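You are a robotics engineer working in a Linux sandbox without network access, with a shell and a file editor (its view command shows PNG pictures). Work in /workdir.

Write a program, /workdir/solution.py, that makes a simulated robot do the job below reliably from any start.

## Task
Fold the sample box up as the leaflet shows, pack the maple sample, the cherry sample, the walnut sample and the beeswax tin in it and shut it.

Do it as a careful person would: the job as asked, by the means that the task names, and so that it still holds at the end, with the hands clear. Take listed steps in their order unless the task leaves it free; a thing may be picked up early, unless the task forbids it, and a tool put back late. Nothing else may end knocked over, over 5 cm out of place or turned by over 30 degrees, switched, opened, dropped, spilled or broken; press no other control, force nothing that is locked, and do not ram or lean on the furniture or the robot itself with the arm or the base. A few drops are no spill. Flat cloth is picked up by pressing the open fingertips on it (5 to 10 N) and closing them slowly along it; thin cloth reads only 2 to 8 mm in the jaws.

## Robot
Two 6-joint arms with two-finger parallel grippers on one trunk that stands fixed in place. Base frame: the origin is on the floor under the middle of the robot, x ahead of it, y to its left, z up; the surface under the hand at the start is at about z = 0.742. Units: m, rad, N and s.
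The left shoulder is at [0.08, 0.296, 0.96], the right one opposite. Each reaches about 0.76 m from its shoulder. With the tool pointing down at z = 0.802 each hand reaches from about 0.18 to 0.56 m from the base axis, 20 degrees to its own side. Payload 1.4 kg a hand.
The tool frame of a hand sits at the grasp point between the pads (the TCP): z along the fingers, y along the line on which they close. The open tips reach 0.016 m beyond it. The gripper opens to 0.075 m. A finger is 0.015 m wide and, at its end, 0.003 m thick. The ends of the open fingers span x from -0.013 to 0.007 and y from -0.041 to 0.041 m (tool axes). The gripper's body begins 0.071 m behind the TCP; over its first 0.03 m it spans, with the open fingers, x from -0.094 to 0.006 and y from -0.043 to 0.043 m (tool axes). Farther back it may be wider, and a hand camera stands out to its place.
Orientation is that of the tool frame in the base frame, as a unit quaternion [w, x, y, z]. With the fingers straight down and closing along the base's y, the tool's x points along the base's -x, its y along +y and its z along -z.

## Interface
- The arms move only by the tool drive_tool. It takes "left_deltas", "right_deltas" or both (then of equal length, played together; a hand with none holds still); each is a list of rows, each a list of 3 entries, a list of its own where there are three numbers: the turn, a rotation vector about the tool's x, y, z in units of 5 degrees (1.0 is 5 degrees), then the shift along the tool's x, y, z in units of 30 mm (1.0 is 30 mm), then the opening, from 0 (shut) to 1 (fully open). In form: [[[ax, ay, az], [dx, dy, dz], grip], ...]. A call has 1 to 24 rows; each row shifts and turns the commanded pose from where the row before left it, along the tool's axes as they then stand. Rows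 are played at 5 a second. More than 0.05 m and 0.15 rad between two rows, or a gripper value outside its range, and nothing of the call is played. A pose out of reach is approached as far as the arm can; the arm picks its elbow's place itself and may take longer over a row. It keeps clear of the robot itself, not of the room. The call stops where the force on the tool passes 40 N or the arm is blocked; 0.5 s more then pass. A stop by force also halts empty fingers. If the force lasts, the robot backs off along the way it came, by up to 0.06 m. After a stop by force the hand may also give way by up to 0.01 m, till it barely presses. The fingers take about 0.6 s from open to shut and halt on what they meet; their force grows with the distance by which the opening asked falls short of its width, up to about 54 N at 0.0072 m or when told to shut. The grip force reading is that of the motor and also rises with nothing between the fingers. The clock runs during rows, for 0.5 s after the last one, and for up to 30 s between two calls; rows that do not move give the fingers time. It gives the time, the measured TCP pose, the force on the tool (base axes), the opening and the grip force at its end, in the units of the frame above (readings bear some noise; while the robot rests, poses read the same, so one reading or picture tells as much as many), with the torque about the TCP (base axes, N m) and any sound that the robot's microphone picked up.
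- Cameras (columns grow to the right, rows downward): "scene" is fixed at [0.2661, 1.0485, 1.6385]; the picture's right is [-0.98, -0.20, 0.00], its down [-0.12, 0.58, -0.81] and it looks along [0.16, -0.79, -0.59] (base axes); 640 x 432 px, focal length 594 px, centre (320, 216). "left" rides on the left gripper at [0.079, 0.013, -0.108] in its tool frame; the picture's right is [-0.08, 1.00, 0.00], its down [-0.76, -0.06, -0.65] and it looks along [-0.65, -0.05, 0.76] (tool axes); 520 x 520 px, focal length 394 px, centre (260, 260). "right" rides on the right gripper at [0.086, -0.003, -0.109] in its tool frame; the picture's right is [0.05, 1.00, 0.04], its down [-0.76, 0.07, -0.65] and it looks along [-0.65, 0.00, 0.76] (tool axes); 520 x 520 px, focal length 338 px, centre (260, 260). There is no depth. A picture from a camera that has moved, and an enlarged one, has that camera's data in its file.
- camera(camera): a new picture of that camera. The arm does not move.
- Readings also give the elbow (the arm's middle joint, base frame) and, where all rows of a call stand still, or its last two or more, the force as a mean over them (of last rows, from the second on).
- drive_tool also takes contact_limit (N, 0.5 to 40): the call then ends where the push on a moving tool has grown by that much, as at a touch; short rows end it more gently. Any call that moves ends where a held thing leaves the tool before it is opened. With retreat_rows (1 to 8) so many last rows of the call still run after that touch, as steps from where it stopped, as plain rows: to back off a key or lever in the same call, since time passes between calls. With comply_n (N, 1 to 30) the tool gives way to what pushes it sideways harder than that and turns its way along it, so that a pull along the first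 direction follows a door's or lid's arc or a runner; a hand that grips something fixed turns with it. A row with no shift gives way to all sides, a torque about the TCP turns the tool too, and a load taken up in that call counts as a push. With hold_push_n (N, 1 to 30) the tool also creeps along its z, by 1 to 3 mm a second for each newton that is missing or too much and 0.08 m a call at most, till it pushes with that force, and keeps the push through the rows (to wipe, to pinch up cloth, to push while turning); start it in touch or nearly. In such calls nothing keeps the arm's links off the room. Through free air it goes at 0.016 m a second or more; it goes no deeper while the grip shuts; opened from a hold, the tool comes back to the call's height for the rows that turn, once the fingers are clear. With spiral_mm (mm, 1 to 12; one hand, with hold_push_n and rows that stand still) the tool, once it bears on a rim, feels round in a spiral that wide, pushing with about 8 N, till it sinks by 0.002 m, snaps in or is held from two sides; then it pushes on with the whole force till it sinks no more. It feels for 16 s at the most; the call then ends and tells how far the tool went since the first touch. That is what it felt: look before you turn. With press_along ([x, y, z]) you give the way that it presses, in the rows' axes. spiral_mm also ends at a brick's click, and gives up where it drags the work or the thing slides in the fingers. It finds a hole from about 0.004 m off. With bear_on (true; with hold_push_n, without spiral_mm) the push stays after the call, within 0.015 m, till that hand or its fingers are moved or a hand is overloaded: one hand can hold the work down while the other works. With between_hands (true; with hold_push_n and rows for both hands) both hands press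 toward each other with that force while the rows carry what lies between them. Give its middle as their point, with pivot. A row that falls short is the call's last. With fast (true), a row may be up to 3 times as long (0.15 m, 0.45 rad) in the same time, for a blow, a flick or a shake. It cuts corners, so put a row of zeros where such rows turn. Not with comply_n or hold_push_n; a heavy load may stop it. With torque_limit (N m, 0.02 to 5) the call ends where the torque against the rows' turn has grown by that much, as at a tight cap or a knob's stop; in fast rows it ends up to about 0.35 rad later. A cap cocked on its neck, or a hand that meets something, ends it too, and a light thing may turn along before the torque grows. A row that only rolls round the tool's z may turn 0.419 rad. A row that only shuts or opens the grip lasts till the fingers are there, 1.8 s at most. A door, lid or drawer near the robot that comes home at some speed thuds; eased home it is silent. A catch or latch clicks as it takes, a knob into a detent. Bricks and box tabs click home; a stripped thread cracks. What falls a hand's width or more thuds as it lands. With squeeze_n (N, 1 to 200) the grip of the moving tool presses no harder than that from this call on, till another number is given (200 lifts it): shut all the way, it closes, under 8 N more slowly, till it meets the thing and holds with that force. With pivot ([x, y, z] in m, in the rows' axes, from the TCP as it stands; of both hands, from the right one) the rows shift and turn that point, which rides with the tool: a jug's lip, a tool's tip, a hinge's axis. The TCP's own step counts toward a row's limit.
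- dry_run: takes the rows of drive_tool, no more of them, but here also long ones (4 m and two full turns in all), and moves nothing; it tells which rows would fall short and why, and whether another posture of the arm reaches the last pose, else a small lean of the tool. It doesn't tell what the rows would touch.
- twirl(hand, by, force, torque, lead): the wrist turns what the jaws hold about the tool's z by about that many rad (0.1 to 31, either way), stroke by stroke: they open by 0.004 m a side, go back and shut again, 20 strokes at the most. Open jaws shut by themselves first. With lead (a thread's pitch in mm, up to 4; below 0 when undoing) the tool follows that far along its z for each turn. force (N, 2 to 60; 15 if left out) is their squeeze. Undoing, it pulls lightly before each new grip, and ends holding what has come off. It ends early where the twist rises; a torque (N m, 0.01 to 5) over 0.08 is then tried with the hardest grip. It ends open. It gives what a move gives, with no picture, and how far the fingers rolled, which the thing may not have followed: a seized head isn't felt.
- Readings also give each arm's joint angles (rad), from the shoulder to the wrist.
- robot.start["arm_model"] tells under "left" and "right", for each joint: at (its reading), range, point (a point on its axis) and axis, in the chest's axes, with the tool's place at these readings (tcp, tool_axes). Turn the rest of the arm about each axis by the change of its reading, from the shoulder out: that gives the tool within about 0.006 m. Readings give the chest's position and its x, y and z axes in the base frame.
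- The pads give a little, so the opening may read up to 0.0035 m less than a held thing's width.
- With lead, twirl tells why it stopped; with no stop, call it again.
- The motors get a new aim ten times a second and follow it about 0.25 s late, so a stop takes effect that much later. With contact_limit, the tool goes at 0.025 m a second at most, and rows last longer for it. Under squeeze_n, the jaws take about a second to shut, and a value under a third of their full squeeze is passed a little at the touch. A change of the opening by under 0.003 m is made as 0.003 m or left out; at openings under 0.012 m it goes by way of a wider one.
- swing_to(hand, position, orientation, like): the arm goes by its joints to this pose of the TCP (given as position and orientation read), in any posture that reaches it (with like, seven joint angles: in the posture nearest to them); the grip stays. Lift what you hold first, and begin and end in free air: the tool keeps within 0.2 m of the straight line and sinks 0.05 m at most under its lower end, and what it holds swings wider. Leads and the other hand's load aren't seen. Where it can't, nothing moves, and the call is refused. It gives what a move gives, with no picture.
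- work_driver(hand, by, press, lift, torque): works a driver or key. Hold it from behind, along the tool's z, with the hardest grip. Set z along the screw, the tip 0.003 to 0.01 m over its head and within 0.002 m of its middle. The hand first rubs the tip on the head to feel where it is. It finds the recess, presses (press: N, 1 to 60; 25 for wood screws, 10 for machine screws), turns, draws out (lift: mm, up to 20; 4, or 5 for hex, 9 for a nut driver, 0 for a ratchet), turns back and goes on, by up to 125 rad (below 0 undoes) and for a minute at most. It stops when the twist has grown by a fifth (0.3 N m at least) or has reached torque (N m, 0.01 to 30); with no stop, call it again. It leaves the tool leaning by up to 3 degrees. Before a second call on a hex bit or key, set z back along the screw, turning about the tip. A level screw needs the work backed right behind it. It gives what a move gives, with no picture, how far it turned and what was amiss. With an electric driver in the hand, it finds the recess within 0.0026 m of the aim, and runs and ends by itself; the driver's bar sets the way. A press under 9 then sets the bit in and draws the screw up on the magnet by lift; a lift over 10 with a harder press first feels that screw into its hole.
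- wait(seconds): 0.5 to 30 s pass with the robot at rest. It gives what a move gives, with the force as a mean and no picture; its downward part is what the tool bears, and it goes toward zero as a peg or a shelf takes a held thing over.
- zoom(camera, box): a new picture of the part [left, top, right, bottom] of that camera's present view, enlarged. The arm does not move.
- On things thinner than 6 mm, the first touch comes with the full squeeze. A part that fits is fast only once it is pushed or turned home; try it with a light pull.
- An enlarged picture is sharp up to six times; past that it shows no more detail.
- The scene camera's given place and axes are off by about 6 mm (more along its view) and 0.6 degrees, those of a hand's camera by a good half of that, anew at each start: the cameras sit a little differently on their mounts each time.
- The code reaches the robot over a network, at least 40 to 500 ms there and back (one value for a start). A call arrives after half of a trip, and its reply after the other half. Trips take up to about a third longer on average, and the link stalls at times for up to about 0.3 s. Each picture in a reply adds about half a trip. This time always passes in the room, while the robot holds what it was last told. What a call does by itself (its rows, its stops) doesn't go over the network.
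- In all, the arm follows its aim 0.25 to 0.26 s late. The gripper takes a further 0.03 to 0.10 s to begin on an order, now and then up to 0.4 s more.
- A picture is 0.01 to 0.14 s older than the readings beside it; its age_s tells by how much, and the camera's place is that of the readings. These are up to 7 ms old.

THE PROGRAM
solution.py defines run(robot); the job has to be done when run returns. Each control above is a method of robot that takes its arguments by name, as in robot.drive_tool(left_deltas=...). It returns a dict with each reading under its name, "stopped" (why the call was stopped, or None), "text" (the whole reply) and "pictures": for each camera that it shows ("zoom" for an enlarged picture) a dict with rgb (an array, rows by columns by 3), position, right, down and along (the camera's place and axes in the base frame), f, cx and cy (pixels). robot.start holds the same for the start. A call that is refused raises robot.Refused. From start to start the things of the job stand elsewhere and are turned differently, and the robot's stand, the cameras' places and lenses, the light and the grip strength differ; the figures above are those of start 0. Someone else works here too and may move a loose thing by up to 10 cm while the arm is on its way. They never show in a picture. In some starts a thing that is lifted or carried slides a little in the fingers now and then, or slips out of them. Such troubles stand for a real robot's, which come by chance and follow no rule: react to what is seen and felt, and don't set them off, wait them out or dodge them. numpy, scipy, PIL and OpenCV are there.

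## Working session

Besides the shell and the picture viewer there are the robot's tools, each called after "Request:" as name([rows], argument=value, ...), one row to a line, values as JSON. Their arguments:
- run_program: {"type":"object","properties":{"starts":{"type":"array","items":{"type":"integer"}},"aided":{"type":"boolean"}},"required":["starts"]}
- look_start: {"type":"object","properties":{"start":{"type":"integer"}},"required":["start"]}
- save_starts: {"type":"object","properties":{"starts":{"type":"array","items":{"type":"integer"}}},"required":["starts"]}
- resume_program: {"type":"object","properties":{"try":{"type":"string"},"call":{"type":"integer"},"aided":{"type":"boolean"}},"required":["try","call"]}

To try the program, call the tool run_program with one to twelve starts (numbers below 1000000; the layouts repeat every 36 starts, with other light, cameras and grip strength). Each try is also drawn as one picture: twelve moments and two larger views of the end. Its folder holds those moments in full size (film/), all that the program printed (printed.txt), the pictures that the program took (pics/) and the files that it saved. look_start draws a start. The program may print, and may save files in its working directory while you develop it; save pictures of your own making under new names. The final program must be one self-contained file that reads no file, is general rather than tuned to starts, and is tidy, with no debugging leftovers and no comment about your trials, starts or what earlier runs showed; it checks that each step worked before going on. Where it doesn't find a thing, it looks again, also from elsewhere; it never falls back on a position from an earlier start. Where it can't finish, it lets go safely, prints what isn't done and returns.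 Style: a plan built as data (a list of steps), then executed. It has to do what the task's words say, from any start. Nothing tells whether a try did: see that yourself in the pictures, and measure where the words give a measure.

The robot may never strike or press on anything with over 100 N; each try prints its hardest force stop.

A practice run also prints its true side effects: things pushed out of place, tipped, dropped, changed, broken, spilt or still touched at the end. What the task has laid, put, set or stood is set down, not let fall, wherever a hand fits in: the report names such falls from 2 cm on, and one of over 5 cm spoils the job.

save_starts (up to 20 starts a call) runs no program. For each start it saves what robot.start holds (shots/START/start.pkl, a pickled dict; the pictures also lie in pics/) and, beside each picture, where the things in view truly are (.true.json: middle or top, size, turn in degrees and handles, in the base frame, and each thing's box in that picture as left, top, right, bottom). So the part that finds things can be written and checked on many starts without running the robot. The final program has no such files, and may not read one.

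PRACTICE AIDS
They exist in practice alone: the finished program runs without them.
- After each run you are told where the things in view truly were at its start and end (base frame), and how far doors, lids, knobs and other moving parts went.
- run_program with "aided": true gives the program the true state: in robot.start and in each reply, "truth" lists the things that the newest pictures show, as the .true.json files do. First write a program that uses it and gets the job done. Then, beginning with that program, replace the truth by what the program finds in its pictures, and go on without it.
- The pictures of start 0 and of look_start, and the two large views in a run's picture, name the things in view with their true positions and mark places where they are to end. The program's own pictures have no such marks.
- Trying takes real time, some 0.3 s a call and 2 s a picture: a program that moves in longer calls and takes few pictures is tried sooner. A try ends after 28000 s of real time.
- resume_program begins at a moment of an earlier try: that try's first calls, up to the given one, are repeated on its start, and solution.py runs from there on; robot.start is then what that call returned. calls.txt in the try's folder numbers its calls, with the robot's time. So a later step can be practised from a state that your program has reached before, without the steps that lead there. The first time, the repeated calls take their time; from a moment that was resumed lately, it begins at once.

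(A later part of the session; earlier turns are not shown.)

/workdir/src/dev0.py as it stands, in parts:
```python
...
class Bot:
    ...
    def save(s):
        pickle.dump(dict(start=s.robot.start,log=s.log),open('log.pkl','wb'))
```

```bash
cd /workdir; cat src/items.py; wc -l src/*.py
```

```text
# ---------------------------------------------------------------- the table and the things on it

CELL = 0.004
GROUND = np.stack(np.meshgrid(np.arange(0.08, 1.0, CELL), np.arange(-0.8, 0.8, CELL), 0.0, indexing="ij"), -1)[:, :, 0]
SAMPLES = ("maple sample", "cherry sample", "walnut sample")
TIN = "beeswax tin"


def disc(diameter):
    return cv2.getStructuringElement(cv2.MORPH_ELLIPSE, (int(diameter / CELL) | 1,) * 2)


def cells(points):
    """Row and column in GROUND under these points."""
    return np.clip(np.round((points[..., :2] - GROUND[0, 0, :2]) / CELL), 0, vec(*GROUND.shape[:2]) - 1).astype(np.int32)


def largest_patch(mask, least_width):
    mask = cv2.morphologyEx(mask.astype(np.uint8), cv2.MORPH_OPEN, disc(least_width))
    _, labels = cv2.connectedComponents(mask)
    return labels == 1 + np.argmax(np.bincount(labels.ravel(), minlength=2)[1:])


def cells_within(points):
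    """Mask of the cells inside the convex hull of these points."""
    mask = np.zeros(GROUND.shape[:2], np.uint8)
    return cv2.fillConvexPoly(mask, cv2.convexHull(np.ascontiguousarray(cells(points)[:, ::-1])), 1)


class Tabletop:
    """A map of the table: how far each place is from its rim and from the leaflet, an obstacle that leans back from its foot."""

    def __init__(self, views, level, blank):
        bare, other = np.zeros((2, *GROUND.shape[:2]))
        for view in views:
            pixels = view.pixels(GROUND + level * EZ)
            shown, cold = view.shows(pixels), sample(view.warmth, pixels) < -0.075
            bare, other = bare + (shown & cold), other + (shown & ~cold)
        card = cv2.dilate(cells_within(apply(blank, outline_samples()[0])), disc(0.02)) > 0
        table = largest_patch((bare > other) | card, 0.03) & ~card
        if not table.any():
            raise Failure("the table isn't seen")
        table = cells_within(GROUND[table])
        self.from_rim = cv2.distanceTransform(table, cv2.DIST_L2, 5) * CELL
        leaflet = largest_patch((table > 0) & ~card & (4 * bare < other), 0.05)
        self.from_leaflet = cv2.distanceTransform(np.uint8(~leaflet), cv2.DIST_L2, 5) * CELL - 0.01
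        slopes = np.stack(np.gradient(self.from_leaflet, CELL), -1)
        facing = slopes[(np.abs(self.from_leaflet - 0.02) < 0.01) & (slopes[..., 0] < -0.8)]
        self.level, self.lean = level, -0.5 * facing.sum(axis=0) / max(1, len(facing))

    def room(self, points):
        """How far the bare table reaches round all of these points."""
        return np.min(np.minimum(self.from_rim[tuple(cells(points).T)], self.from_leaflet[tuple(cells(points).T)]))

    def clearance(self, balls):
        height = balls[:, 2] - self.level
        aside = 0.89 * self.from_leaflet[tuple(cells(balls[:, :2] - np.outer(np.minimum(height, 0.28), self.lean)).T)]
        return np.min(np.hypot(np.maximum(aside, 0), np.maximum(height - 0.3, 0)) - balls[:, 3])


class Item:
    """A thing to pack: a sample or the round tin, with the pose of the middle of its underside."""

    def __init__(self, is_round, place):
        self.is_round, self.place = is_round, place
        self.usual = vec(0.05, 0.05, 0.019) if is_round else vec(0.1, 0.04, 0.018)
        self.size = self.usual
        self.quality, self.colour = 0.0, np.ones(3)

    def block(self):
        return Block(self.place, self.size * (-0.5, -0.5, 0), self.size * (0.5, 0.5, 1))

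    def balls(self, place=None):
        """Balls that about cover it."""
        spots = [(0, 0)] if self.is_round else [(x, y) for x in (-0.4, -0.13, 0.13, 0.4) for y in (-0.25, 0.25)]
        spots += [(0.28 * cosd(angle), 0.28 * sind(angle)) for angle in range(0, 360, 60) if self.is_round]
        points = apply(self.place if place is None else place, np.array([(x, y, 0.7) for x, y in spots]) * self.size)
        return np.column_stack([points, np.full(len(points), 0.0125)])

    def corners(self, place=None):
        shares = np.array(list(itertools.product((-0.5, 0.5), (-0.5, 0.5), (0, 1))))
        return apply(self.place if place is None else place, shares * self.size)

    def distance(self, other):
        return np.linalg.norm(self.place[:2, 3] - other.place[:2, 3])

    def unlike(self, other):
        return min(self.distance(other), 0.05) / 0.25 + np.linalg.norm(np.log(self.colour / other.colour))

    def rim(self):
        """Marks round the top, as shares of its size, and the way outward at each."""
        if self.is_round:
            out = np.array([(cosd(angle), sind(angle), 0) for angle in range(0, 360, 9)])
            return out / 2 + EZ, out
        marks = [(side * way / 2 + run * np.cross(EZ, way) + EZ, side * way) for way, count in ((EX, 8), (EY, 14))
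                 for side in (1, -1) for run in np.linspace(-0.42, 0.42, count)]
        return map(np.array, zip(*marks))

    def fit(self, view):
        """Fits place and size to the edges in a picture, and notes how well that went and the top's colour against the table's."""
        marks, out = self.rim()
        eye = apply(inverse(self.place), view.place[:3, 3])
        facing = (np.sum((eye - marks * self.size) * out, axis=1) > 0.15 * eye[2]) & (not self.is_round)
        marks, out = np.vstack([marks, marks[facing] - EZ]), np.vstack([out, out[facing]])

        def placed(step):
            return nudged(self.place, vec(step[0], step[1], 0, 0, 0, step[2] / 0.04)), self.usual * (1 + step[3] / 0.04)

        def contrast(step, widths):
            place, size = placed(step)
            pixels = view.pixels(apply(place, (marks * size)[:, None] + out[:, None] * np.outer((1, -1), widths).reshape(-1, 1)))
            outer, inner = np.split(sample(view.smooth, pixels), 2, axis=1)
            change = np.linalg.norm((outer - inner) / (outer + inner + 20), axis=2)
            return np.tanh(change / 0.2).mean(axis=1)[view.shows(pixels).all(axis=1)]

        def climbed(step):
            for width in (0.003, 0.0015, 0.0007, 0.0003):
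                moves = [vec(*move) * width for move in itertools.product((0, -1, 1), repeat=4) if np.count_nonzero(move) < 3]
                for _ in range(6):
                    options = [step + move for move in moves if abs(step[3] + move[3]) < 0.006 and not (self.is_round and move[2])]
                    best = int(np.argmax([contrast(option, (0.0008, 0.001 + width, 0.001 + 2 * width)).sum() for option in options]))
                    step = options[best]
                    if best == 0:
                        break
            return step

        step, parallax = climbed(np.zeros(4)), vec(*eye[:2], 0, 0) * self.size[2] / eye[2]
        for _ in range(3):
            step = max(step, climbed(step - parallax), climbed(step + parallax), key=lambda step: contrast(step, (0.001, 0.002)).sum())
            self.quality = np.sum(contrast(step, (0.002,)) > 0.3) / len(marks)
            if self.quality > 0.9:
                break
        self.place, self.size = placed(step)
        top, around = (np.median(sample(view.smooth, view.pixels(apply(self.place, marks * self.size + out * run))), axis=0)
                       for run in (-0.007, 0.02))
        self.colour = top / (around + 5)


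def spot_items(view, level):
    """The samples and tins that a picture shows lying on the table."""
    pixels = view.pixels(GROUND + (level + 0.012) * EZ)
    shown, warmth = view.shows(pixels), sample(view.warmth, pixels)
    shown &= np.linalg.norm(GROUND[..., :2] - view.place[:2, 3], axis=-1) < 2 * (view.place[2, 3] - level)
    warm, cold = (np.float32(shown * np.clip(share, 0, 1)) for share in ((warmth + 0.07) / 0.07, (-0.03 - warmth) / 0.05))
    offsets = np.stack(np.meshgrid(*[np.arange(-22, 23) * CELL] * 2, indexing="ij"), -1)
    found = []
    for is_round, headings in ((False, range(0, 180, 10)), (True, (0,))):
        scores = []
        for heading in headings:
            beyond = (np.linalg.norm(offsets, axis=-1) - 0.025 if is_round else
                      np.max(np.abs(offsets @ turn(EZ, heading)[:2, :2]) - (0.05, 0.02), axis=-1))
            inside, ring = (cv2.filter2D(values, -1, np.float32(kernel / kernel.sum())) for values, kernel in
                            ((warm, beyond < -0.003), (cold, np.abs(beyond - 0.013) < 0.008)))
            scores.append(np.where(inside > 0.8, 2 * inside + ring - 2, 0))
        best, heading = np.max(scores, axis=0), np.argmax(scores, axis=0)
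        while best.max() > 0.55:
            at = np.unravel_index(best.argmax(), best.shape)
            item = Item(is_round, pose(turn(EZ, headings[heading[at]]), GROUND[at] + level * EZ))
            item.fit(view)
            best[np.linalg.norm(GROUND - GROUND[at], axis=-1) < 0.035] = 0
            yellow = item.colour[1] > 1.5 * item.colour[2]
            if item.quality > 0.7 and (yellow or not is_round) and all(
                    other.block().clearance(item.balls()) > -0.012 for other in found):
                item.quality -= np.linalg.norm(view.place[:3, 3] - item.place[:3, 3]) / view.f * 100
                found.append(item)
    return found
    85 src/arm.py
   256 src/carton.py
   115 src/dev.py
    60 src/dev0.py
   562 src/fold.py
     4 src/head.py
   168 src/items.py
   274 src/job.py
    88 src/job0.py
   163 src/kin.py
   255 src/pack.py
    97 src/plan.py
   287 src/rig.py
   201 src/see.py
   236 src/shut.py
   111 src/space.py
   158 src/survey.py
  3120 total
```

```bash
cd /workdir; python3 -c "
from PIL import Image
n=['094_left','106_left','116_left','119_left','121_left','125_left']
im=Image.new('RGB',(520*3,520*2))
for i,k in enumerate(n):
    im.paste(Image.open(f'runs/137_start110/pics/{k}.png').convert('RGB').resize((520,520)),(520*(i%3),520*(i//3)))
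im.save('/tmp/m110.png')"
```

```text
(no output)
```

View /tmp/m110.png

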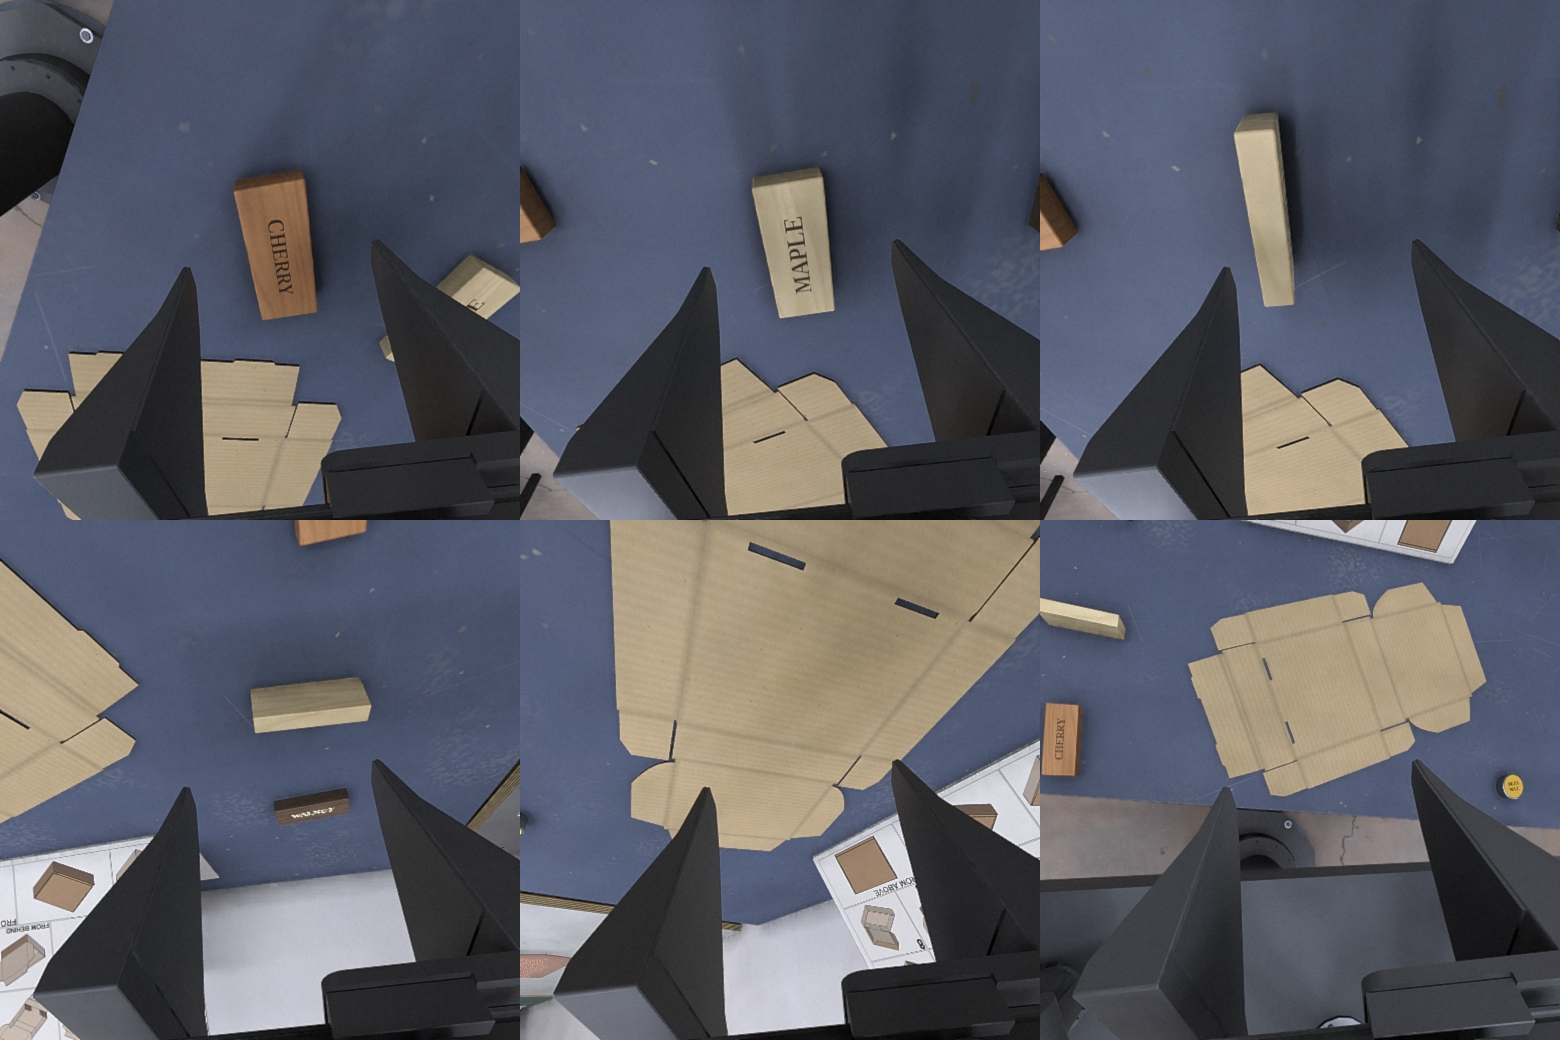

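```bash
cd /workdir; pkill -f RssAnon; cp -r src src_ctx20; cat > solution.py <<'E'
def run(robot):
    s = robot.start
    print({k: s[k] for k in s if k.startswith('left')})
    r = robot.camera(camera='left')
    print([t for t in r.get('truth', []) if 'sample box' not in str(t)[:60]])
E
sed -n 1,287p src/rig.py
```

```text
# ---------------------------------------------------------------- the robot

class Failure(Exception):
    """A step can't be done."""


class Halt(Failure):
    """The robot has ended a move early."""


def tool_axes(along, x_hint):
    """Orientation with the fingers along a direction and the camera's side toward another."""
    z = unit(along)
    x = unit(np.asarray(x_hint, float) - z * (z @ x_hint))
    return np.column_stack([x, np.cross(z, x), z])


class Goal:
    """A true pose of a tool, with the force that it exerts there at one of its points and the jaws' gap."""

    def __init__(self, place, force=(0, 0, 0), point=(0, 0, 0), opening=None, rows=1):
        self.pose, self.point, self.opening, self.rows = place, point, opening, rows
        self.load = np.concatenate([force, np.cross(place[:3, :3] @ point, force)])


class Rig:
    """Moves the arms to true poses and takes pictures from true places."""

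    clicks = 0

    def __init__(self, robot):
        self.robot = robot
        self.reply = robot.start
        self.arms = {hand: Arm(robot.start, hand) for hand in HANDS}
        self.scene = View(robot.start["pictures"]["scene"], "scene")
        self.tints = dict.fromkeys(("scene", *HANDS), USUAL_TINT)

    def joints(self, hand):
        """The motor angles, sharpened by the finer reading of the tool's position."""
        q = read_joints(self.reply, hand)
        T, J = self.arms[hand].chain.jacobian(q)
        return q + np.linalg.pinv(J[:3], 0.05) @ (self.reply[hand + "_position"] - T[:3, 3])

    def tool(self, hand):
        arm = self.arms[hand]
        return arm.frames(arm.short_of(self.joints(hand)), swing=arm.drift[0])[0]

    def aim(self, hand):
        return self.arms[hand].tool(self.arms[hand].aim)

    def gap(self, hand):
        return self.reply[hand + "_finger_gap"]

    def balls(self, hand):
        return arm_balls(self.arms[hand], self.joints(hand), self.gap(hand))

    def push(self, hand, point):
        """The force that a point of the tool exerts, from how far the joints trail their command."""
        arm, q = self.arms[hand], self.joints(hand)
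        T, points, axes = arm.chain.frames(q)
        torques = STIFFNESS * (arm.chain.solve(arm.sent, q)[0] - q - arm.drift * DEAD_BAND)
        levers = np.cross(axes, apply(T, point) - points)
        return np.linalg.lstsq(levers / FRICTION[:, None], torques / FRICTION, rcond=None)[0]

    def cut_short(self, hand):
        """Whether the motors' effort shows that the robot has dropped the command that was sent."""
        arm, q = self.arms[hand], self.joints(hand)
        T, J = arm.chain.jacobian(q)
        if np.linalg.norm(arm.sent[:3, 3] - T[:3, 3]) < (0.012 if arm.load.any() else 0.035):
            return False
        felt = -J.T @ np.concatenate([self.reply[hand + "_force"], self.reply[hand + "_wrist_torque"]])
        missing = STIFFNESS * (arm.chain.solve(arm.sent, q)[0] - q) - felt
        weights = np.linalg.inv(J.T * np.repeat((1.5, 0.05), 3) ** 2 @ J + np.diag(FRICTION ** 2))
        return missing @ weights @ missing > felt @ weights @ felt + 40

    def play(self, paths, tries=3, **options):
        """Plays lists of (motor angles, load, opening), aiming beyond them by what the joints give under the load."""
        rows = {hand: [] for hand in paths}
        for k in range(max(map(len, paths.values()))):
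            ahead, parts = {}, 1
            for hand, path in paths.items():
                arm = self.arms[hand]
                q, arm.load, arm.grip = path[min(k, len(path) - 1)]
                arm.drift, arm.aim = np.clip(arm.drift + (q - arm.aim) / 0.006, -1, 1), q
                ahead[hand] = arm.chain.forward(arm.beyond(q, arm.load) + arm.drift * DEAD_BAND)
                shift, angle = np.linalg.norm(difference(arm.sent, ahead[hand]).reshape(2, 3), axis=1)
                parts = max(parts, 1 + int(shift / 0.0499), 1 + int(angle / 0.1499))
            for hand, T in ahead.items():
                arm = self.arms[hand]
                for left in range(parts, 0, -1):
                    step = inverse(arm.sent) @ blend(arm.sent, T, 1 / left)
                    arm.sent = T if left == 1 else arm.sent @ step
                    rows[hand].append(([np.round(rotvec_of(step[:3, :3]) / np.radians(5), 6).tolist(),
                                        np.round(step[:3, 3] / 0.03, 6).tolist(), float(arm.grip)], arm.sent, k))
        for first in range(0, len(rows[hand]), 24):
            for hand in rows:
                options[hand + "_deltas"], sent, steps = map(list, zip(*rows[hand][first:first + 24]))
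                self.arms[hand].sent = sent[-1]
            before = {hand: self.joints(hand) for hand in HANDS if hand not in paths}
            try:
                self.reply = self.robot.drive_tool(**options)
            except self.robot.Refused:
                for hand in paths:
                    self.arms[hand].restart(self.joints(hand))
                raise Halt("a move was refused")
            self.clicks += self.reply["text"].count("click")
            if self.reply["stopped"] or "out of reach" in self.reply["text"] or any(map(self.cut_short, HANDS)):
                break
        else:
            return
        reason = self.reply["stopped"] or "".join(re.findall("out of reach.*", self.reply["text"])) or "the held thing left the tool"
        row = np.clip(int((re.findall(r"row (\d+)", reason) or [24])[0]), 1, len(steps)) - 1
        paths = {hand: path[min(steps[row], len(path) - 1):] for hand, path in paths.items()}
        for hand, path in paths.items():
            arm = self.arms[hand]
            (arm.aim, arm.load, arm.grip), arm.sent, arm.adrift = path[0], rows[hand][first + row][1], True
        if "out of reach" in reason:
            raise Halt("an arm has fallen short of its way")
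        self.resume(before)
        card_slipped = "held thing" in reason and not any(len(arm.held) for arm in self.arms.values())
        jolted = "force" in reason and all(np.linalg.norm((self.arms[hand].tool(path[0][0]) - self.tool(hand))[:3, 3]) < 0.012
                                           for hand, path in paths.items())
        if not (tries and (card_slipped or jolted)):
            raise Halt("an arm was stopped on its way")
        self.play(paths, tries - 1, **options)

    def resume(self, resting):
        """Takes up the commands after a stop, which drops them for both hands, so that a resting hand presses again."""
        self.reply, presses = self.robot.wait(seconds=1.0), {}
        for hand, arm in self.arms.items():
            if hand in resting and arm.load.any():
                presses[hand] = [(arm.aim, share * arm.load, arm.grip) for share in (0.3, 0.6, 0.8, 0.95)]
            arm.restart(resting.get(hand, self.joints(hand)))
        if presses:
            self.play(presses)

    def anchor(self, hand):
        """Makes a command that is only roughly known exact again. The hand has to be in free air."""
        arm = self.arms[hand]
        if arm.adrift and not arm.load.any():
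            try:
                self.reply = self.robot.swing_to(
                    hand=hand, position=arm.sent[:3, 3].tolist(), like=self.reply[hand + "_joint angles"],
                    orientation=np.roll(Rotation.from_matrix(arm.sent[:3, :3]).as_quat(), 1).tolist())
                arm.adrift = bool(self.reply["stopped"])
            except self.robot.Refused:
                pass
            if arm.adrift:
                arm.restart(self.joints(hand))

    def move(self, goals, speed=0.15, rest=0, **options):
        """Takes tools along straight lines through lists of goals, in step with each other."""
        goals = {hand: way if isinstance(way, list) else [way] for hand, way in goals.items()}
        paths = {hand: [(self.arms[hand].aim, self.arms[hand].load, self.arms[hand].grip)] for hand in goals}
        now = {hand: self.aim(hand) for hand in goals}
        for k in range(max(map(len, goals.values()))):
            ahead = {hand: way[k] for hand, way in goals.items() if k < len(way) and way[k] is not None}
            count = 1
            for hand, goal in ahead.items():
                step = difference(now[hand], goal.pose)
                count = max(count, goal.rows, int(np.ceil(max(
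                    np.linalg.norm(step[:3]) / min(0.04, speed / 5), np.linalg.norm(step[3:]) / min(0.11, speed * 2),
                    np.linalg.norm(goal.load[:3] - paths[hand][-1][1][:3]) / 3))))
            for hand, path in paths.items():
                q, load, grip = path[-1]
                for share in np.arange(1, count + 1) / count:
                    if hand not in ahead:
                        path.append(path[-1])
                        continue
                    goal = ahead[hand]
                    q, miss = self.arms[hand].solve(blend(now[hand], goal.pose, share), q)
                    if miss > 0.004:
                        raise Failure(f"the {hand} hand can't reach its way")
                    opening = grip if goal.opening is None else grip + (np.clip(goal.opening / 0.075, 0, 1) - grip) * share
                    path.append((q, load + (goal.load - load) * share, opening))
            now.update({hand: goal.pose for hand, goal in ahead.items()})
        self.play({hand: path[1:] + [path[-1]] * rest for hand, path in paths.items()}, **options)

    def swing(self, hand, stops):
        """Takes an arm through a list of motor angles."""
        arm, path = self.arms[hand], []
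        fine = [a + (b - a) * share for a, b in zip([arm.aim] + stops, stops)
                for share in np.linspace(0, 1, 2 + int(np.abs(b - a).max() / 0.012))[1:]]
        T, q, previous = arm.sent, arm.aim, arm.aim
        for ahead in fine:
            step = difference(T, arm.chain.forward(ahead))
            if np.linalg.norm(step[:3]) > 0.046 or np.linalg.norm(step[3:]) > 0.14 or np.abs(ahead - q).max() > 0.17:
                path.append(previous)
                T, q = arm.chain.forward(previous), previous
            previous = ahead
        self.play({hand: [(q, np.zeros(6), arm.grip) for q in path + [stops[-1]] * 3]})

    def look(self, hand):
        arm = self.arms[hand]
        picture = self.robot.camera(camera=hand)["pictures"][hand]
        view = View(picture, hand, self.tool(hand) @ arm.camera_on_tool(), self.tints[hand])
        view.joints, view.swing, view.gap = self.joints(hand), arm.drift[0], self.gap(hand)
        view.hide_solids(gripper_solids(view.gap), 6, arm.camera_on_tool())
        view.hide(self.balls(other_hand(hand)))
        view.hide(np.column_stack([apply(self.tool(hand), arm.held[:, :3]), arm.held[:, 3] + 0.003]))
        return view

    def look_scene(self, points):
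        """An enlarged picture of the part of the scene that holds these points."""
        pixels = self.scene.pixels(points)
        low = np.clip(pixels.min(axis=0) - 8, 0, self.scene.size - 60)
        high = np.clip(pixels.max(axis=0) + 8, low + 60, self.scene.size)
        reply = self.robot.zoom(camera="scene", box=[int(v) for v in (*low, *high)])
        view = View(reply["pictures"]["zoom"], "scene", self.scene.place, self.tints["scene"])
        view.hide(np.vstack([self.balls(hand) for hand in HANDS]))
        return view


FINGER_MARK = vec(0.0048, 0, 0.0165) + 0.003 * vec(-0.84, 0, -0.54)
JOINT_SCATTER = np.radians([0.06, 0.04, 0.04, 0.07, 0.1, 0.12])


class Survey:
    """Sightings of the flat blank and the fingertips, and the arms' and cameras' errors that explain them."""

    def __init__(self, rig, blank):
        self.rig = rig
        self.blanks = [blank]
        self.sightings = []
        self.fingertips = {}
        self.scene_error = np.zeros(6)

    def add(self, view, found):
        seen, covariance = found
        covariance = covariance + np.diag(vec(2, 2, 2, 8, 8, 4) * 1e-4) ** 2
        if view.camera in HANDS:
            _, points, axes = self.rig.arms[view.camera].frames(view.joints)
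            R = self.blanks[-1][:3, :3]
            J = np.vstack([(np.cross(axes, self.blanks[-1][:3, 3] - points) @ R).T, (axes @ R).T]) * JOINT_SCATTER
            covariance = covariance + J @ J.T
        self.sightings.append((view.without_picture(), len(self.blanks) - 1, seen, np.linalg.inv(np.linalg.cholesky(covariance))))

    def place_of(self, view, errors=None):
        """Where a picture was truly taken from."""
        if view.camera == "scene":
            return nudged(view.given, self.scene_error if errors is None else errors)
        arm = self.rig.arms[view.camera]
        return arm.frames(view.joints, errors, view.swing)[0] @ arm.camera_on_tool(errors)

    def misses(self, camera, errors, blanks):
        if camera == "scene":
            out = [errors / vec(0.006, 0.006, 0.012, 0.01, 0.01, 0.01)]
        else:
            arm = self.rig.arms[camera]
            out = [(errors - ERROR_USUAL) / ERROR_SPREAD]
            if camera in self.fingertips:
                view, travel, tips = self.fingertips[camera]
                marks = view.pixels(FINGER_MARK + np.outer([-0.5, 0.5], EY) * travel, arm.camera_on_tool(errors))
                thickness = (tips[3] - tips[2]) / 2
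                out.append((marks - [tips[0] + thickness, tips[1] - thickness]).ravel() / 0.4)
        for view, stage, seen, weights in self.sightings:
            if view.camera == camera:
                out.append(weights @ difference(np.eye(4), inverse(blanks[stage]) @ self.place_of(view, errors) @ seen))
        return np.concatenate(out)

    def solve(self):
        """Gauss-Newton over the blank's place and the errors of both arms and the scene camera."""
        def moved(step):
            return [nudged(blank, vec(u, v, step[0], 0, 0, angle))
                    for blank, (u, v, angle) in zip(self.blanks, step[1:ends[0]].reshape(-1, 3))]
        errors = {"scene": self.scene_error, **{hand: arm.errors for hand, arm in self.rig.arms.items()}}
        ends = np.cumsum([1 + 3 * len(self.blanks)] + [len(e) for e in errors.values()])
        for _ in range(3):
            rows, values = [], []
            for (camera, e), first, last in zip(errors.items(), ends, ends[1:]):
                value = self.misses(camera, e, self.blanks)
                J = np.zeros((len(value), ends[-1]))
                J[:, :ends[0]] = np.array([self.misses(camera, e, moved(d)) - value for d in 1e-6 * np.eye(ends[0])]).T
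                J[:, first:last] = np.array([self.misses(camera, e + d, self.blanks) - value
                                             for d in 1e-6 * np.eye(len(e))]).T
                trust = (1 + (value / 4) ** 2) ** -0.5
                rows.append(J * 1e6 * trust[:, None])
                values.append(value * trust)
            step = -np.linalg.lstsq(np.vstack(rows), np.concatenate(values), rcond=None)[0]
            self.blanks = moved(step)
            for e, first, last in zip(errors.values(), ends, ends[1:]):
                e += step[first:last]
            if np.abs(step).max() < 2e-3:
                break
        self.rig.scene.place = nudged(self.rig.scene.given, self.scene_error)
```

Request:
resume_program(try="137_start110", call=87, aided=true)

```text
start 110: the program ran to its end; ended at 196 s after 1 calls; force stops 0; side effects: maple swatch is still touched; picture: runs/138_start110/film.png
truly, at the start (base frame, m): sample box middle [0.441, -0.019, 0.737], turned -159.0 degrees; maple sample middle [0.522, 0.287, 0.744], turned 90.0 degrees; sample box inside top [0.442, -0.02, 0.739], turned -159.0 degrees; cherry sample middle [0.386, 0.282, 0.744], turned -52.0 degrees; walnut sample middle [0.685, 0.321, 0.744], turned 93.0 degrees; beeswax tin middle [0.312, -0.243, 0.745], turned -84.0 degrees; sample box right side middle [0.327, -0.062, 0.737], turned to 0.0 degrees (shut 90.0, open 0.0); sample box right back ear middle [0.365, -0.162, 0.737], turned to 0.0 degrees (shut 90.0, open 0.0); sample box inner wall middle [0.383, 0.135, 0.737], turned to -0.0 degrees (shut 90.0, open 0.0); sample box right front ear middle [0.289, 0.039, 0.737], turned to -0.0 degrees (shut 90.0, open 0.0); sample box wall top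 middle [0.393, 0.109, 0.737], turned to -0.0 degrees (shut 90.0, open 0.0); sample box back wall middle [0.479, -0.119, 0.737], turned to -0.0 degrees (shut 90.0, open 0.0); sample box front wall middle [0.403, 0.082, 0.737], turned to -0.0 degrees (shut 90.0, open 0.0); sample box right lid wing middle [0.412, -0.257, 0.737], turned to 0.0 degrees (shut 90.0, open 0.0); sample box left front ear middle [0.517, 0.125, 0.737], turned to -0.0 degrees (shut 90.0, open 0.0); sample box lid middle [0.515, -0.214, 0.737], turned to 0.0 degrees (shut 90.0, open 0.0)
truly, at the end (base frame, m): sample box middle [0.441, -0.019, 0.737], turned -159.0 degrees; maple sample middle [0.476, 0.325, 0.744], turned 90.0 degrees; sample box inside top [0.442, -0.02, 0.739], turned -159.0 degrees; walnut sample middle [0.685, 0.321, 0.744], turned 93.0 degrees; beeswax tin middle [0.285, -0.391, 0.745], turned -84.0 degrees; sample box left front ear middle [0.517, 0.125, 0.737], turned to -0.0 degrees (shut 90.0, open 0.0); sample box inner wall middle [0.383, 0.135, 0.737], turned to -0.0 degrees (shut 90.0, open 0.0); sample box wall top middle [0.393, 0.109, 0.737], turned to -0.0 degrees (shut 90.0, open 0.0); sample box front wall middle [0.403, 0.082, 0.737], turned to -0.0 degrees (shut 90.0, open 0.0); sample box left side middle [0.555, 0.024, 0.737], turned to 0.0 degrees (shut 90.0, open 0.0); sample box right front ear middle [0.289, 0.039, 0.737], turned to -0.0 degrees (shut 90.0, open 0.0); sample box right lid wing middle [0.412, -0.257, 0.737], turned to 0.0 degrees (shut 90.0, open 0.0); sample box right back ear middle [0.365, -0.162, 0.737], turned to 0.0 degrees (shut 90.0, open 0.0); sample box left back ear middle [0.593, -0.075, 0.737], turned to 0.0 degrees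 (shut 90.0, open 0.0); sample box right side middle [0.327, -0.062, 0.737], turned to 0.0 degrees (shut 90.0, open 0.0); sample box back wall middle [0.479, -0.119, 0.737], turned to -0.0 degrees (shut 90.0, open 0.0)
truly, parts that move: sample box right side turns from 90 (shut) to 0 (open) degrees: 0 at the start, 0 to 0 on the way, 0 at the end; sample box right back ear turns from 90 (shut) to 0 (open) degrees: 0 at the start, 0 to 0 on the way, 0 at the end; sample box inner wall turns from 90 (shut) to 0 (open) degrees: -0 at the start, -0 to -0 on the way, -0 at the end; sample box right front ear turns from 90 (shut) to 0 (open) degrees: -0 at the start, -0 to -0 on the way, -0 at the end; sample box wall top turns from 90 (shut) to 0 (open) degrees: -0 at the start, -0 to -0 on the way, -0 at the end; sample box back wall turns from 90 (shut) to 0 (open) degrees: -0 at the start, -0 to -0 on the way, -0 at the end; sample box front wall turns from 90 (shut) to 0 (open) degrees: -0 at the start, -0 to -0 on the way, -0 at the end; sample box right lid wing turns from 90 (shut) to 0 (open) degrees: 0 at the start, 0 to 0 on the way, 0 at the end
{'left_position': [0.5232, 0.2876, 0.768], 'left_orientation': [-0.013, 0.713, 0.701, 0.009], 'left_force': [5.2, -1.5, 11.0], 'left_wrist_torque': [-0.1, 0.46, 0.06], 'left_finger_gap': 0.0596, 'left_gripper_force': 0.0, 'left_joint angles': [0.133, 0.967, 0.0, 1.264, 0.918, 1.602, -1.456], 'left_elbow': [0.2951, 0.269, 1.1101], "left joints allow a turn about the tool's z of": [0.524, -3.665]}
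[{'name': 'maple sample', 'centre': [0.476, 0.325, 0.744], 'size': [0.094, 0.038, 0.017], 'yaw': 90.0, 'tilt': 0, 'foot_top_z': [0.736, 0.753]}, {'name': 'cherry sample', 'centre': [0.335, 0.344, 0.744], 'size': [0.094, 0.038, 0.017], 'yaw': 0.0, 'tilt': 0, 'foot_top_z': [0.736, 0.753]}, {'name': 'walnut sample', 'centre': [0.685, 0.321, 0.744], 'size': [0.094, 0.038, 0.017], 'yaw': 93.0, 'tilt': 0, 'foot_top_z': [0.736, 0.753]}, {'name': 'beeswax tin', 'centre': [0.285, -0.391, 0.745], 'size': [0.048, 0.048, 0.018], 'yaw': -84.0, 'tilt': 0, 'foot_top_z': [0.736, 0.754]}]
```

```bash
cd /workdir; cp final_136.py solution.py; for s in 109 111 112 113 114 115 116 118 119 120 121; do echo "== $s"; cat runs/137_start$s/printed.txt; done; cat src/plan.py; sed -n 1,274p src/job.py
```

```text
== 109
Trouble at the step 'fold up the far side': the far side stays flat.
The box is folded, packed and shut.
== 111
The box is folded, packed and shut.
== 112
Trouble at the step 'pack the beeswax tin': the beeswax tin doesn't go down to its place.
The box is folded, packed and shut.
== 113
The box is folded, packed and shut.
== 114
The box is folded, packed and shut.
== 115
The box is folded, packed and shut.
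== 116
Trouble at the step 'fold up the near side': the near side doesn't come off the table.
The box is folded, packed and shut.
== 118
The box is folded, packed and shut.
== 119
The box is folded, packed and shut.
== 120
Trouble at the step 'pack the maple sample': an arm was stopped on its way.
The box is folded, packed and shut.
== 121
Trouble at the step 'start the wall top's crease': an arm was stopped on its way.
The box is folded, packed and shut.


# ---------------------------------------------------------------- the plan

def spots(nearers, lidwards, best, per_cm=2.5):
    """Places on the box (cost, mm nearer, mm lidward), dearer with their distance from the best one."""
    return [(per_cm * np.hypot(u - best[0], v - best[1]) / 10, u, v) for u in nearers for v in lidwards]


def walls(names, alongs, best):
    """Places at which to clasp these walls, in mm along them."""
    across = {"near side": 96.5, "far side": -96.5, "front wall": -78, "flap": 285.5}
    return {name: [(abs(along - best) / 10, *((across[name], along) if name in SIDES else (along, across[name])))
                   for along in alongs] for name in names}


SIDES = ("near side", "far side")
LAGS = (0, 0.3, 0.6, 0.9)
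FRONT_WALL = walls(["front wall"], (-30, 0, 30), 0)
ON_BASE = spots((-35, 0, 35), (15, 40, 60), (0, 0))
ON_LID = spots((-35, 0, 35), (155, 175, 200), (0, 210))
ALONG_MIDDLE = spots((0,), (50, 110, 160, 210), (0, 50), 0.4)
ALONG_SIDE = spots((0,), (-68, -45, -20), (0, 0), 1.5)
ALONG_WING = spots((0,), (235, 252), (0, 225), 1.5)
ALONG_FLAP = spots((-40, 0, 40), (300,), (0, 300), 1.5)

NEAR_SIDE = walls(["near side"], (-62, -40, -20), 0)
TO_FRONT, TO_BACK = (Job.haul, "front", NEAR_SIDE), (Job.haul, "back", FRONT_WALL)
ABOUT_FRONT, ABOUT_BACK = (*TO_FRONT, 0.022), (*TO_BACK, 0.022)

# Each step: what it does, then its moves, each a method with its arguments. A move whose work is done already is passed over.
PLAN = [
    ("find the blank and the things to pack", (Job.look_around,)),
    ("set the things to pack aside", (Job.clear_bench,)),
    ("bring the blank within reach", (Job.slide, "first")),
    ("measure the arms against the blank", (Job.recalibrate,)),
    ("fold up the near side",
     (Job.slide, "first"),
     (Job.prise, "near side", spots((0,), (45, 64), (0, 50), 1), spots((0,), (-61, -50), (0, -50), 1)),
     (Job.fold, "front", "near side", ALONG_SIDE, ON_BASE, 157, 78)),
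    ("fold up the far side",
     TO_FRONT,
     (Job.lever, "front", "far side", spots((-120, -128), (30, 50, 68), (-110, 30), 3), NEAR_SIDE, 46, LAGS),
     (Job.fold, "front", "far side", ALONG_SIDE, ON_BASE, 166, 84),
     (Job.fold, "front", "near side", ALONG_SIDE, ON_BASE, 160, 84)),
    ("start the front ears' creases",
     ABOUT_FRONT,
     (Job.twist, "far front ear", ALONG_MIDDLE),
     (Job.twist, "near front ear", ALONG_MIDDLE)),
    ("start the wall top's crease",
     ABOUT_FRONT,
     (Job.lever, "lid", "wall top", spots((-30, 0, 30), (-129,), (0, -129), 1), walls(SIDES, (0, 20, 40, 62), 20), 45, LAGS)),
    ("turn in the front ears",
     ABOUT_FRONT,
     (Job.nip, "front", "far front ear", ALONG_MIDDLE),
     (Job.nip, "front", "near front ear", ALONG_MIDDLE)),
    ("roll the front wall over the ears and lock it", ABOUT_FRONT, (Job.roll_front, ON_BASE)),
    ("turn in the back ears",
     TO_BACK,
     (Job.nip, "lid", "far back ear", walls(["near side", "front wall"], (-45, -20), 0)),
     (Job.nip, "lid", "near back ear", walls(["far side", "front wall"], (-45, -20), 0))),
    ("start the flap's crease",
     ABOUT_BACK,
     (Job.lever, "front", "flap", spots((-40, 0, 40), (304, 312), (0, 300), 1), walls(SIDES, (-30, 0, 30, 55), 30), 42, LAGS)),
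    ("start the near wing's crease",
     (Job.haul, "wing", FRONT_WALL),
     (Job.lever, "front", "near wing", spots((114, 122), (200, 225, 250), (105, 215), 2),
      walls(["far side", "front wall"], (-30, 0, 30), 0), 46)),
    ("start the far wing's crease",
     ABOUT_BACK,
     (Job.lever, "front", "far wing", spots((-114, -122), (200, 225, 250), (-105, 215), 2),
      walls(["near side", "front wall"], (0, 30, 60), 20), 43)),
    ("fold up the back wall", TO_BACK, (Job.raise_back, FRONT_WALL)),
    ("fold in the wings and the flap",
     ABOUT_BACK,
     (Job.lay_back, FRONT_WALL),
     (Job.fold, "lid", "near wing", ALONG_WING, ON_LID, 177, 88, 96),
     (Job.fold, "lid", "far wing", ALONG_WING, ON_LID, 177, 88, 96),
     (Job.fold, "lid", "flap", ALONG_FLAP, ON_LID, 88, 37)),
    ("lift the lid off the table", TO_BACK, (Job.hoist, "back wall", ON_BASE, walls(["flap"], (-30, 0, 30), 0), 46)),
    ("pack the maple sample", ABOUT_BACK, (Job.pack, "maple sample")),
    ("pack the cherry sample", ABOUT_BACK, (Job.pack, "cherry sample"), (Job.close_ranks,)),
    ("pack the walnut sample", ABOUT_BACK, (Job.pack, "walnut sample")),
    ("pack the beeswax tin", ABOUT_BACK, (Job.pack, "beeswax tin")),
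    ("shut the lid", ABOUT_BACK, (Job.tuck_flap,), (Job.press_lid,)),
]


def run(robot):
    job = Job(robot)
    for number, (words, *moves) in enumerate(PLAN):
        if not job.carry_out(words, moves):
            print("Not done: " + "; ".join(step[0] for step in PLAN[number:]) + ".")
            break
    else:
        print("The box is folded, packed and shut.")
    job.carry_out("take the hands away", [(Job.back_off,)])


# ---------------------------------------------------------------- moving and looking

TIP = vec(-0.001, 0, 0.0165)
USUAL_POSTURE = vec(0.5, 0.5, 1.4, 1, 1.57, 0)
PARKED = vec(-0.3, -0.7, 2.2, 1.2, 1.57, 0)
OVERVIEW = [vec(1.2, -0.4, 1.8, 1.3, 2.1, -1.8), vec(0.8, -0.4, 1.4, 1.3, 1.4, -1.7), vec(0.4, 0.1, 1.0, 1.3, 1.9, -1.9),
            vec(0.3, -0.1, 1.4, 1.4, 2.2, -1.9), vec(-0.2, -0.5, 1.9, 1.3, 2.2, -1.7)]


def tip_at(R, point, tip=TIP):
    return pose(R, point - R @ tip)


def lowest(R):
    """The part of the shut fingertips that meets a level surface first."""
    return TIP - vec(0.005, 0.003, 0) * np.tanh(15 * R[2, :3])


def raised(T, height):
    return pose(None, height * EZ) @ T


def withdrawn(T, height=0.055):
    """A hand's pose, raised along what stands between its jaws."""
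    return pose(None, height * unit(EZ - T[:3, 1] * T[2, 1])) @ T


def borne_out(tally, names):
    """The share of these panels' edges that was found where it was looked for."""
    return np.divide(*sum((tally[name] for name in names), vec(3, 3)))


class Option:
    """A way for a hand to do something: what speaks against it, the poses that it passes, and any detail."""

    def __init__(self, cost, poses, detail=None):
        self.cost, self.poses, self.detail = cost, poses, detail
        self.postures = self.balls = None

    def __lt__(self, other):
        return self.cost < other.cost


class Bench:
    """What is known of the workplace, and how the arms get about in it."""

    def __init__(self, robot):
        self.rig = Rig(robot)
        self.table = 0.742
        self.tabletop = Block(np.eye(4), (0.6, -0.5, 0), (1, 0.4, 1.1))
        self.carton, self.unsure = None, {}
        self.items, self.packed, self.carried, self.grasp = {}, set(), None, None
        self.clasping = {}
        self.setbacks, self.random = 0, np.random.default_rng(2)

    def low_things(self, but=()):
        """The table and what lies on it, but for some panels or items."""
        return ([floor(self.table)] + (self.carton.blocks(but=but) if self.carton else [])
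                + [item.block() for name, item in self.items.items() if name not in (*but, *self.packed, self.carried)])

    def travel(self, hand, q, extra=()):
        arm = self.rig.arms[hand]
        self.rig.anchor(hand)
        if np.abs(arm.aim - q).max() < 1e-3:
            return
        obstacles = TRUNK + [self.tabletop] + self.low_things() + [Balls(self.rig.balls(other_hand(hand)))] + list(extra)
        way = find_way(arm, q, self.rig.gap(hand), obstacles)
        if way is None:
            raise Failure(f"the {hand} arm finds no free way")
        self.rig.swing(hand, way)

    def park(self, hand):
        self.let_go(hand)
        self.travel(hand, PARKED)

    def postures(self, hand, poses):
        """Motor angles for a series of poses; None if one is out of reach."""
        arm, found = self.rig.arms[hand], [USUAL_POSTURE]
        for T in poses:
            if np.linalg.norm(apply(T, (-0.044, 0, -0.166)) - arm.chain.points[0] - 0.04 * EZ) > 0.62:
                return None
            q, miss = arm.solve(T, found[-1])
            if miss > 5e-4:
                return None
            found.append(q)
        return found[1:]

    def feasible(self, hand, options, gap=0.0, but=(), avoid=(), fingers=6, still=99, press=0, pressing=1, also=()):
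        """Yields the options that are in reach and leave room, the best first, with their postures and the space they take."""
        arm, options, ready = self.rig.arms[hand], list(options), []
        high, low = TRUNK + [self.tabletop], self.low_things(but) + list(also)
        for option in options:
            option.cost += self.random.uniform(0, 12 * self.setbacks)
        for option in sorted(options):
            while ready and ready[0].cost <= option.cost:
                yield heapq.heappop(ready)
            option.postures, spaces, room = self.postures(hand, option.poses), [], 1.0
            for k, q in enumerate(option.postures or ()):
                spaces.append(arm_balls(arm, q, gap))
                room = min(room, np.min((q - arm.chain.low) / SAFE_FROM_LOW), np.min((arm.chain.high - q) / SAFE_FROM_HIGH),
                           *((thing.clearance(spaces[k]) - 0.008) / 0.025 for thing in high),
                           *((thing.clearance(spaces[k]) - 0.012) / 0.04 for thing in avoid),
                           *(thing.clearance(spaces[k][fingers:]) / 0.012 for thing in (low if k < still else low[:1])))
            if spaces and room > 0 and press:
                spaces.append(arm_balls(arm, arm.beyond(option.postures[pressing], Goal(option.poses[pressing], -press * EZ, TIP).load), gap))
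                room = min(room, *((thing.clearance(spaces[-1]) - 0.008) / 0.025 for thing in [*TRUNK, *avoid]))
            if spaces and room > 0:
                option.cost += 40 * (1 - room) + 70 * max(0, 1.1 - min(q[2] for q in option.postures))
                option.balls = np.vstack(spaces)
                option.room = room #D
                heapq.heappush(ready, option)
        yield from sorted(ready)

    def choose(self, hand, options, *limits, **more):
        for option in self.feasible(hand, options, *limits, **more):
            tell(self, hand, option) #D
            return option
        raise Failure(f"the {hand} hand has no room")

    def team(self, workers, holders):
        """The best pair of a working and a holding hand's options that keep clear of each other."""
        workers, best = list(itertools.islice(workers, 30)), (np.inf, None)
        for holder in holders if workers else ():
            if holder.cost + workers[0].cost >= best[0]:
                break
            for worker in itertools.takewhile(lambda worker: holder.cost + worker.cost < best[0], workers):
                room = min(1, (Balls(worker.balls).clearance(holder.balls) - 0.008) / 0.025)
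                if room > 0:
                    best = min(best, (holder.cost + worker.cost + 40 * (1 - room), (worker, holder)))
        if best[1] is None:
            raise Failure("the hands have no room to work together")
        tell(self, 'work', best[1][0]); tell(self, 'hold', best[1][1], 'apart %.0f total %.0f' % (1000 * Balls(best[1][0].balls).clearance(best[1][1].balls), best[0])) #D
        return best[1]

    def leanings(self, hand, point, most=50):
        """(Cost, orientation) of a hand that points down at a place."""
        home = unit((self.rig.arms[hand].chain.points[0] - point) * (1, 1, 0))
        for lean in range(0, most + 1, 10):
            for aside in (0, -30, 30, -60, 60, -90, 90) if lean else (0,):
                tilt = turn(np.cross(EZ, turn(EZ, aside) @ home), lean)
                for roll in (0, -45, 45, -90, 90):
                    yield lean ** 2 / 30 + abs(aside) / 30 + abs(roll) / 30, tilt @ tool_axes(-EZ, turn(EZ, roll) @ home)

    def approach(self, hand, option, gap, joining=False):
        """Takes a hand to the first pose of an option. Unless it joins the other hand, that one makes way if it must."""
        self.set_gap(hand, gap)
        if not joining and Balls(option.balls).clearance(self.rig.balls(other_hand(hand))) < 0.03:
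            self.park(other_hand(hand))
        self.travel(hand, option.postures[0])

    def hold(self, hand, spots, workers, force=24, also=()):
        """Presses the box to the table at one of the spots (cost, nearer, lidward). Gives the other hand's option that suits it."""
        options = [Option(cost + more, [tip_at(R, self.carton.at(*spot, up), lowest(R)) for up in (30, 1.5, 70)])
                   for cost, *spot in spots if self.tabletop.room(self.carton.at(*spot, 0)[None]) > 0.004
                   for more, R in self.leanings(hand, self.carton.at(*spot, 0), 40)]
        worker, holder = self.team(workers, self.feasible(hand, options, press=force, also=also))
        self.approach(hand, holder, 0)
        T = self.recheck(hand) @ holder.poses[1]
        self.rig.move({hand: [Goal(raised(T, 0.006)), Goal(raised(T, -0.001), rows=2), Goal(T, -force * EZ, lowest(T))]}, speed=0.06)
        return worker

    def clasps(self, handles):
        """(Cost, pose) of a hand that has a wall between its jaws; handles gives the spots for each wall."""
        carton = self.carton
        for wall, spots in handles.items():
            panel = carton.panels[wall]
            along = carton.place[:3, :3] @ panel.axis
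            slope = carton.frames({wall: np.interp(carton.angles[wall], (40, 75, 180), (52, 75, 180)) - 90})[wall] @ inverse(carton.place)
            for (cost, *spot), side, lean in itertools.product(spots, (1, -1), range(-50, 51, 10)):
                R = turn(np.cross(EZ, along), lean) @ tool_axes(-EZ, side * along)
                yield cost + lean ** 2 / 40, slope @ tip_at(R, carton.at(*spot, 1000 * panel.length - 23))

    def clasp(self, hand, option, force=8, squeeze=25):
        """Takes a wall between the jaws and holds the box down by it."""
        T = self.recheck(hand) @ option.poses[1]
        self.clasping[hand] = T
        self.rig.move({hand: [Goal(withdrawn(T, 0.035)), Goal(T), Goal(T, opening=0), Goal(T, rows=5), Goal(T, -force * EZ, TIP)]},
                      speed=0.06, squeeze_n=squeeze)
        return T

    def hold_by(self, hand, handles, workers):
        """Holds the box by a wall. Gives the other hand's option that suits it."""
        options = [Option(cost, [withdrawn(T), T]) for cost, T in self.clasps(handles)]
        worker, holder = self.team(workers, self.feasible(hand, options, 0.03, but=self.carton.carried_by(*handles), press=8))
        self.approach(hand, holder, 0.034)
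        self.clasp(hand, holder)
        return worker

    def let_go(self, hand, height=0.06):
        """Lifts a hand that presses on the box or clasps it."""
        if hand in self.clasping:
            T = self.rig.tool(hand)
            self.rig.move({hand: [Goal(T, opening=0.034), Goal(T, rows=4), Goal(withdrawn(T, height))]}, squeeze_n=200)
            del self.clasping[hand]
        elif self.rig.arms[hand].load.any():
            T = self.rig.aim(hand)
            self.rig.move({hand: [Goal(T), Goal(raised(T, 0.01), rows=2), Goal(raised(T, height))]})

    def free_hands(self):
        for hand in HANDS:
            self.let_go(hand)

    def settle(self, hand, goal, within=0.0012):
        """Brings a hand that has come to rest near a goal closer to it."""
        for _ in range(3):
            lag = goal.pose[:3, 3] - self.rig.tool(hand)[:3, 3]
            if np.linalg.norm(lag) < within:
                break
            further = copy.copy(goal)
            further.pose = pose(None, np.clip(0.8 * lag, -0.006, 0.006)) @ self.rig.aim(hand)
            self.rig.move({hand: further})

    def set_gap(self, hand, gap):
        if abs(self.rig.arms[hand].grip * 0.075 - gap) > 1e-4:
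            self.rig.move({hand: Goal(self.rig.aim(hand), opening=gap)}, rest=2, squeeze_n=200)

    def viewpoint(self, hand, point, toward):
        """Takes a hand to where its camera looks down on a point, from about the given side."""
        arm, options = self.rig.arms[hand], []
        sight = arm.mount[:3, :3] @ unit((0, -0.17, 1))
        for aside in range(-150, 181, 30):
            for lean in (-20, 0, 20):
                for sideways in (0, -20, 20):
                    R = tool_axes(-EZ, turn(EZ, aside) @ toward) @ turn(EY, -lean) @ turn(EX, sideways)
                    for distance in (0.33, 0.39):
                        T = tip_at(R, point, arm.mount[:3, 3] + distance * sight)
                        options.append(Option(abs(aside) / 4 + (lean + 20) / 5 + abs(sideways) / 10 + 30 * distance, [T]))
        avoid = [Balls(self.rig.balls(other_hand(hand))), floor(self.table + 0.02)]
        self.travel(hand, self.choose(hand, options, self.rig.gap(hand), fingers=0, avoid=avoid).postures[0])

    def watch(self, *hands, reach=0.015):
        """Finds the box and the creases in doubt anew, with these hands' cameras and the scene camera."""
        carton, corners = self.carton, self.carton.corners()
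        carton.rock(any(arm.load[2] < -5 and carton.measure(apply(self.rig.tool(hand), TIP))[1] > 135 for hand, arm in self.rig.arms.items()))
        for hand in hands:
            self.rig.anchor(hand)
        views = [*map(self.rig.look, hands), self.rig.look_scene(np.vstack([corners, corners + 0.05 * EZ]))]
        halfway = {name: np.mean(span) for name, span in self.unsure.items()}
        for reach in [reach] + [wider for wider in (0.048, 0.12) if wider > reach]:
            best, found = 0.52, None
            for guess in ({}, halfway)[:1 + bool(halfway)]:
                trial, looks = copy.copy(carton), [*map(copy.copy, views)]
                trial.angles = {**carton.angles, **guess}
                tally = trial.track(looks, self.unsure, reach)
                report(self, looks, (copy.deepcopy(carton), [view.place for view in views]), self.unsure, reach, tally, trial) #D
                strain = max(np.linalg.norm(np.cross(*(apply(inverse(eye.place), trial.place[:3, 3]) for eye in (view, look))))
                             / np.linalg.norm((view.place - trial.place)[:3, 3]) for view, look in zip(views, looks))
                if (strain < 0.007 + 0.04 * reach and sum(tally.values())[0] > 40 and borne_out(tally, tally) > best
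                        and borne_out(tally, carton.carried_by(*self.unsure)) > 0.43):
                    best, found = borne_out(tally, tally), (trial, looks)
                if best > 0.75:
                    break
            if found:
                carton.place, carton.angles, self.unsure = found[0].place, found[0].angles, {}
                return found[1]
        raise Failure("the box isn't seen where it should be")

    def inspect(self, hand, reach=0.03):
        """Takes both hands off the box and finds it anew from above. Gives the hand's view."""
        self.free_hands()
        self.park(other_hand(hand))
        middle = self.carton.corners().mean(axis=0)
        self.viewpoint(hand, middle, self.rig.arms[hand].chain.points[0] - middle)
        return self.watch(hand, reach=reach)[0]

    def recheck(self, *hands):
        """Makes sure that the box is still about where the hands were sent. Gives the way that it has moved."""
        before = self.carton.place
        self.watch(*hands, reach=0.006)
        if np.linalg.norm(difference(before, self.carton.place) * (1, 1, 0, 0, 0, 0.15)) > 0.02:
            raise Failure("the box has been moved")
        return self.carton.place @ inverse(before)
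```

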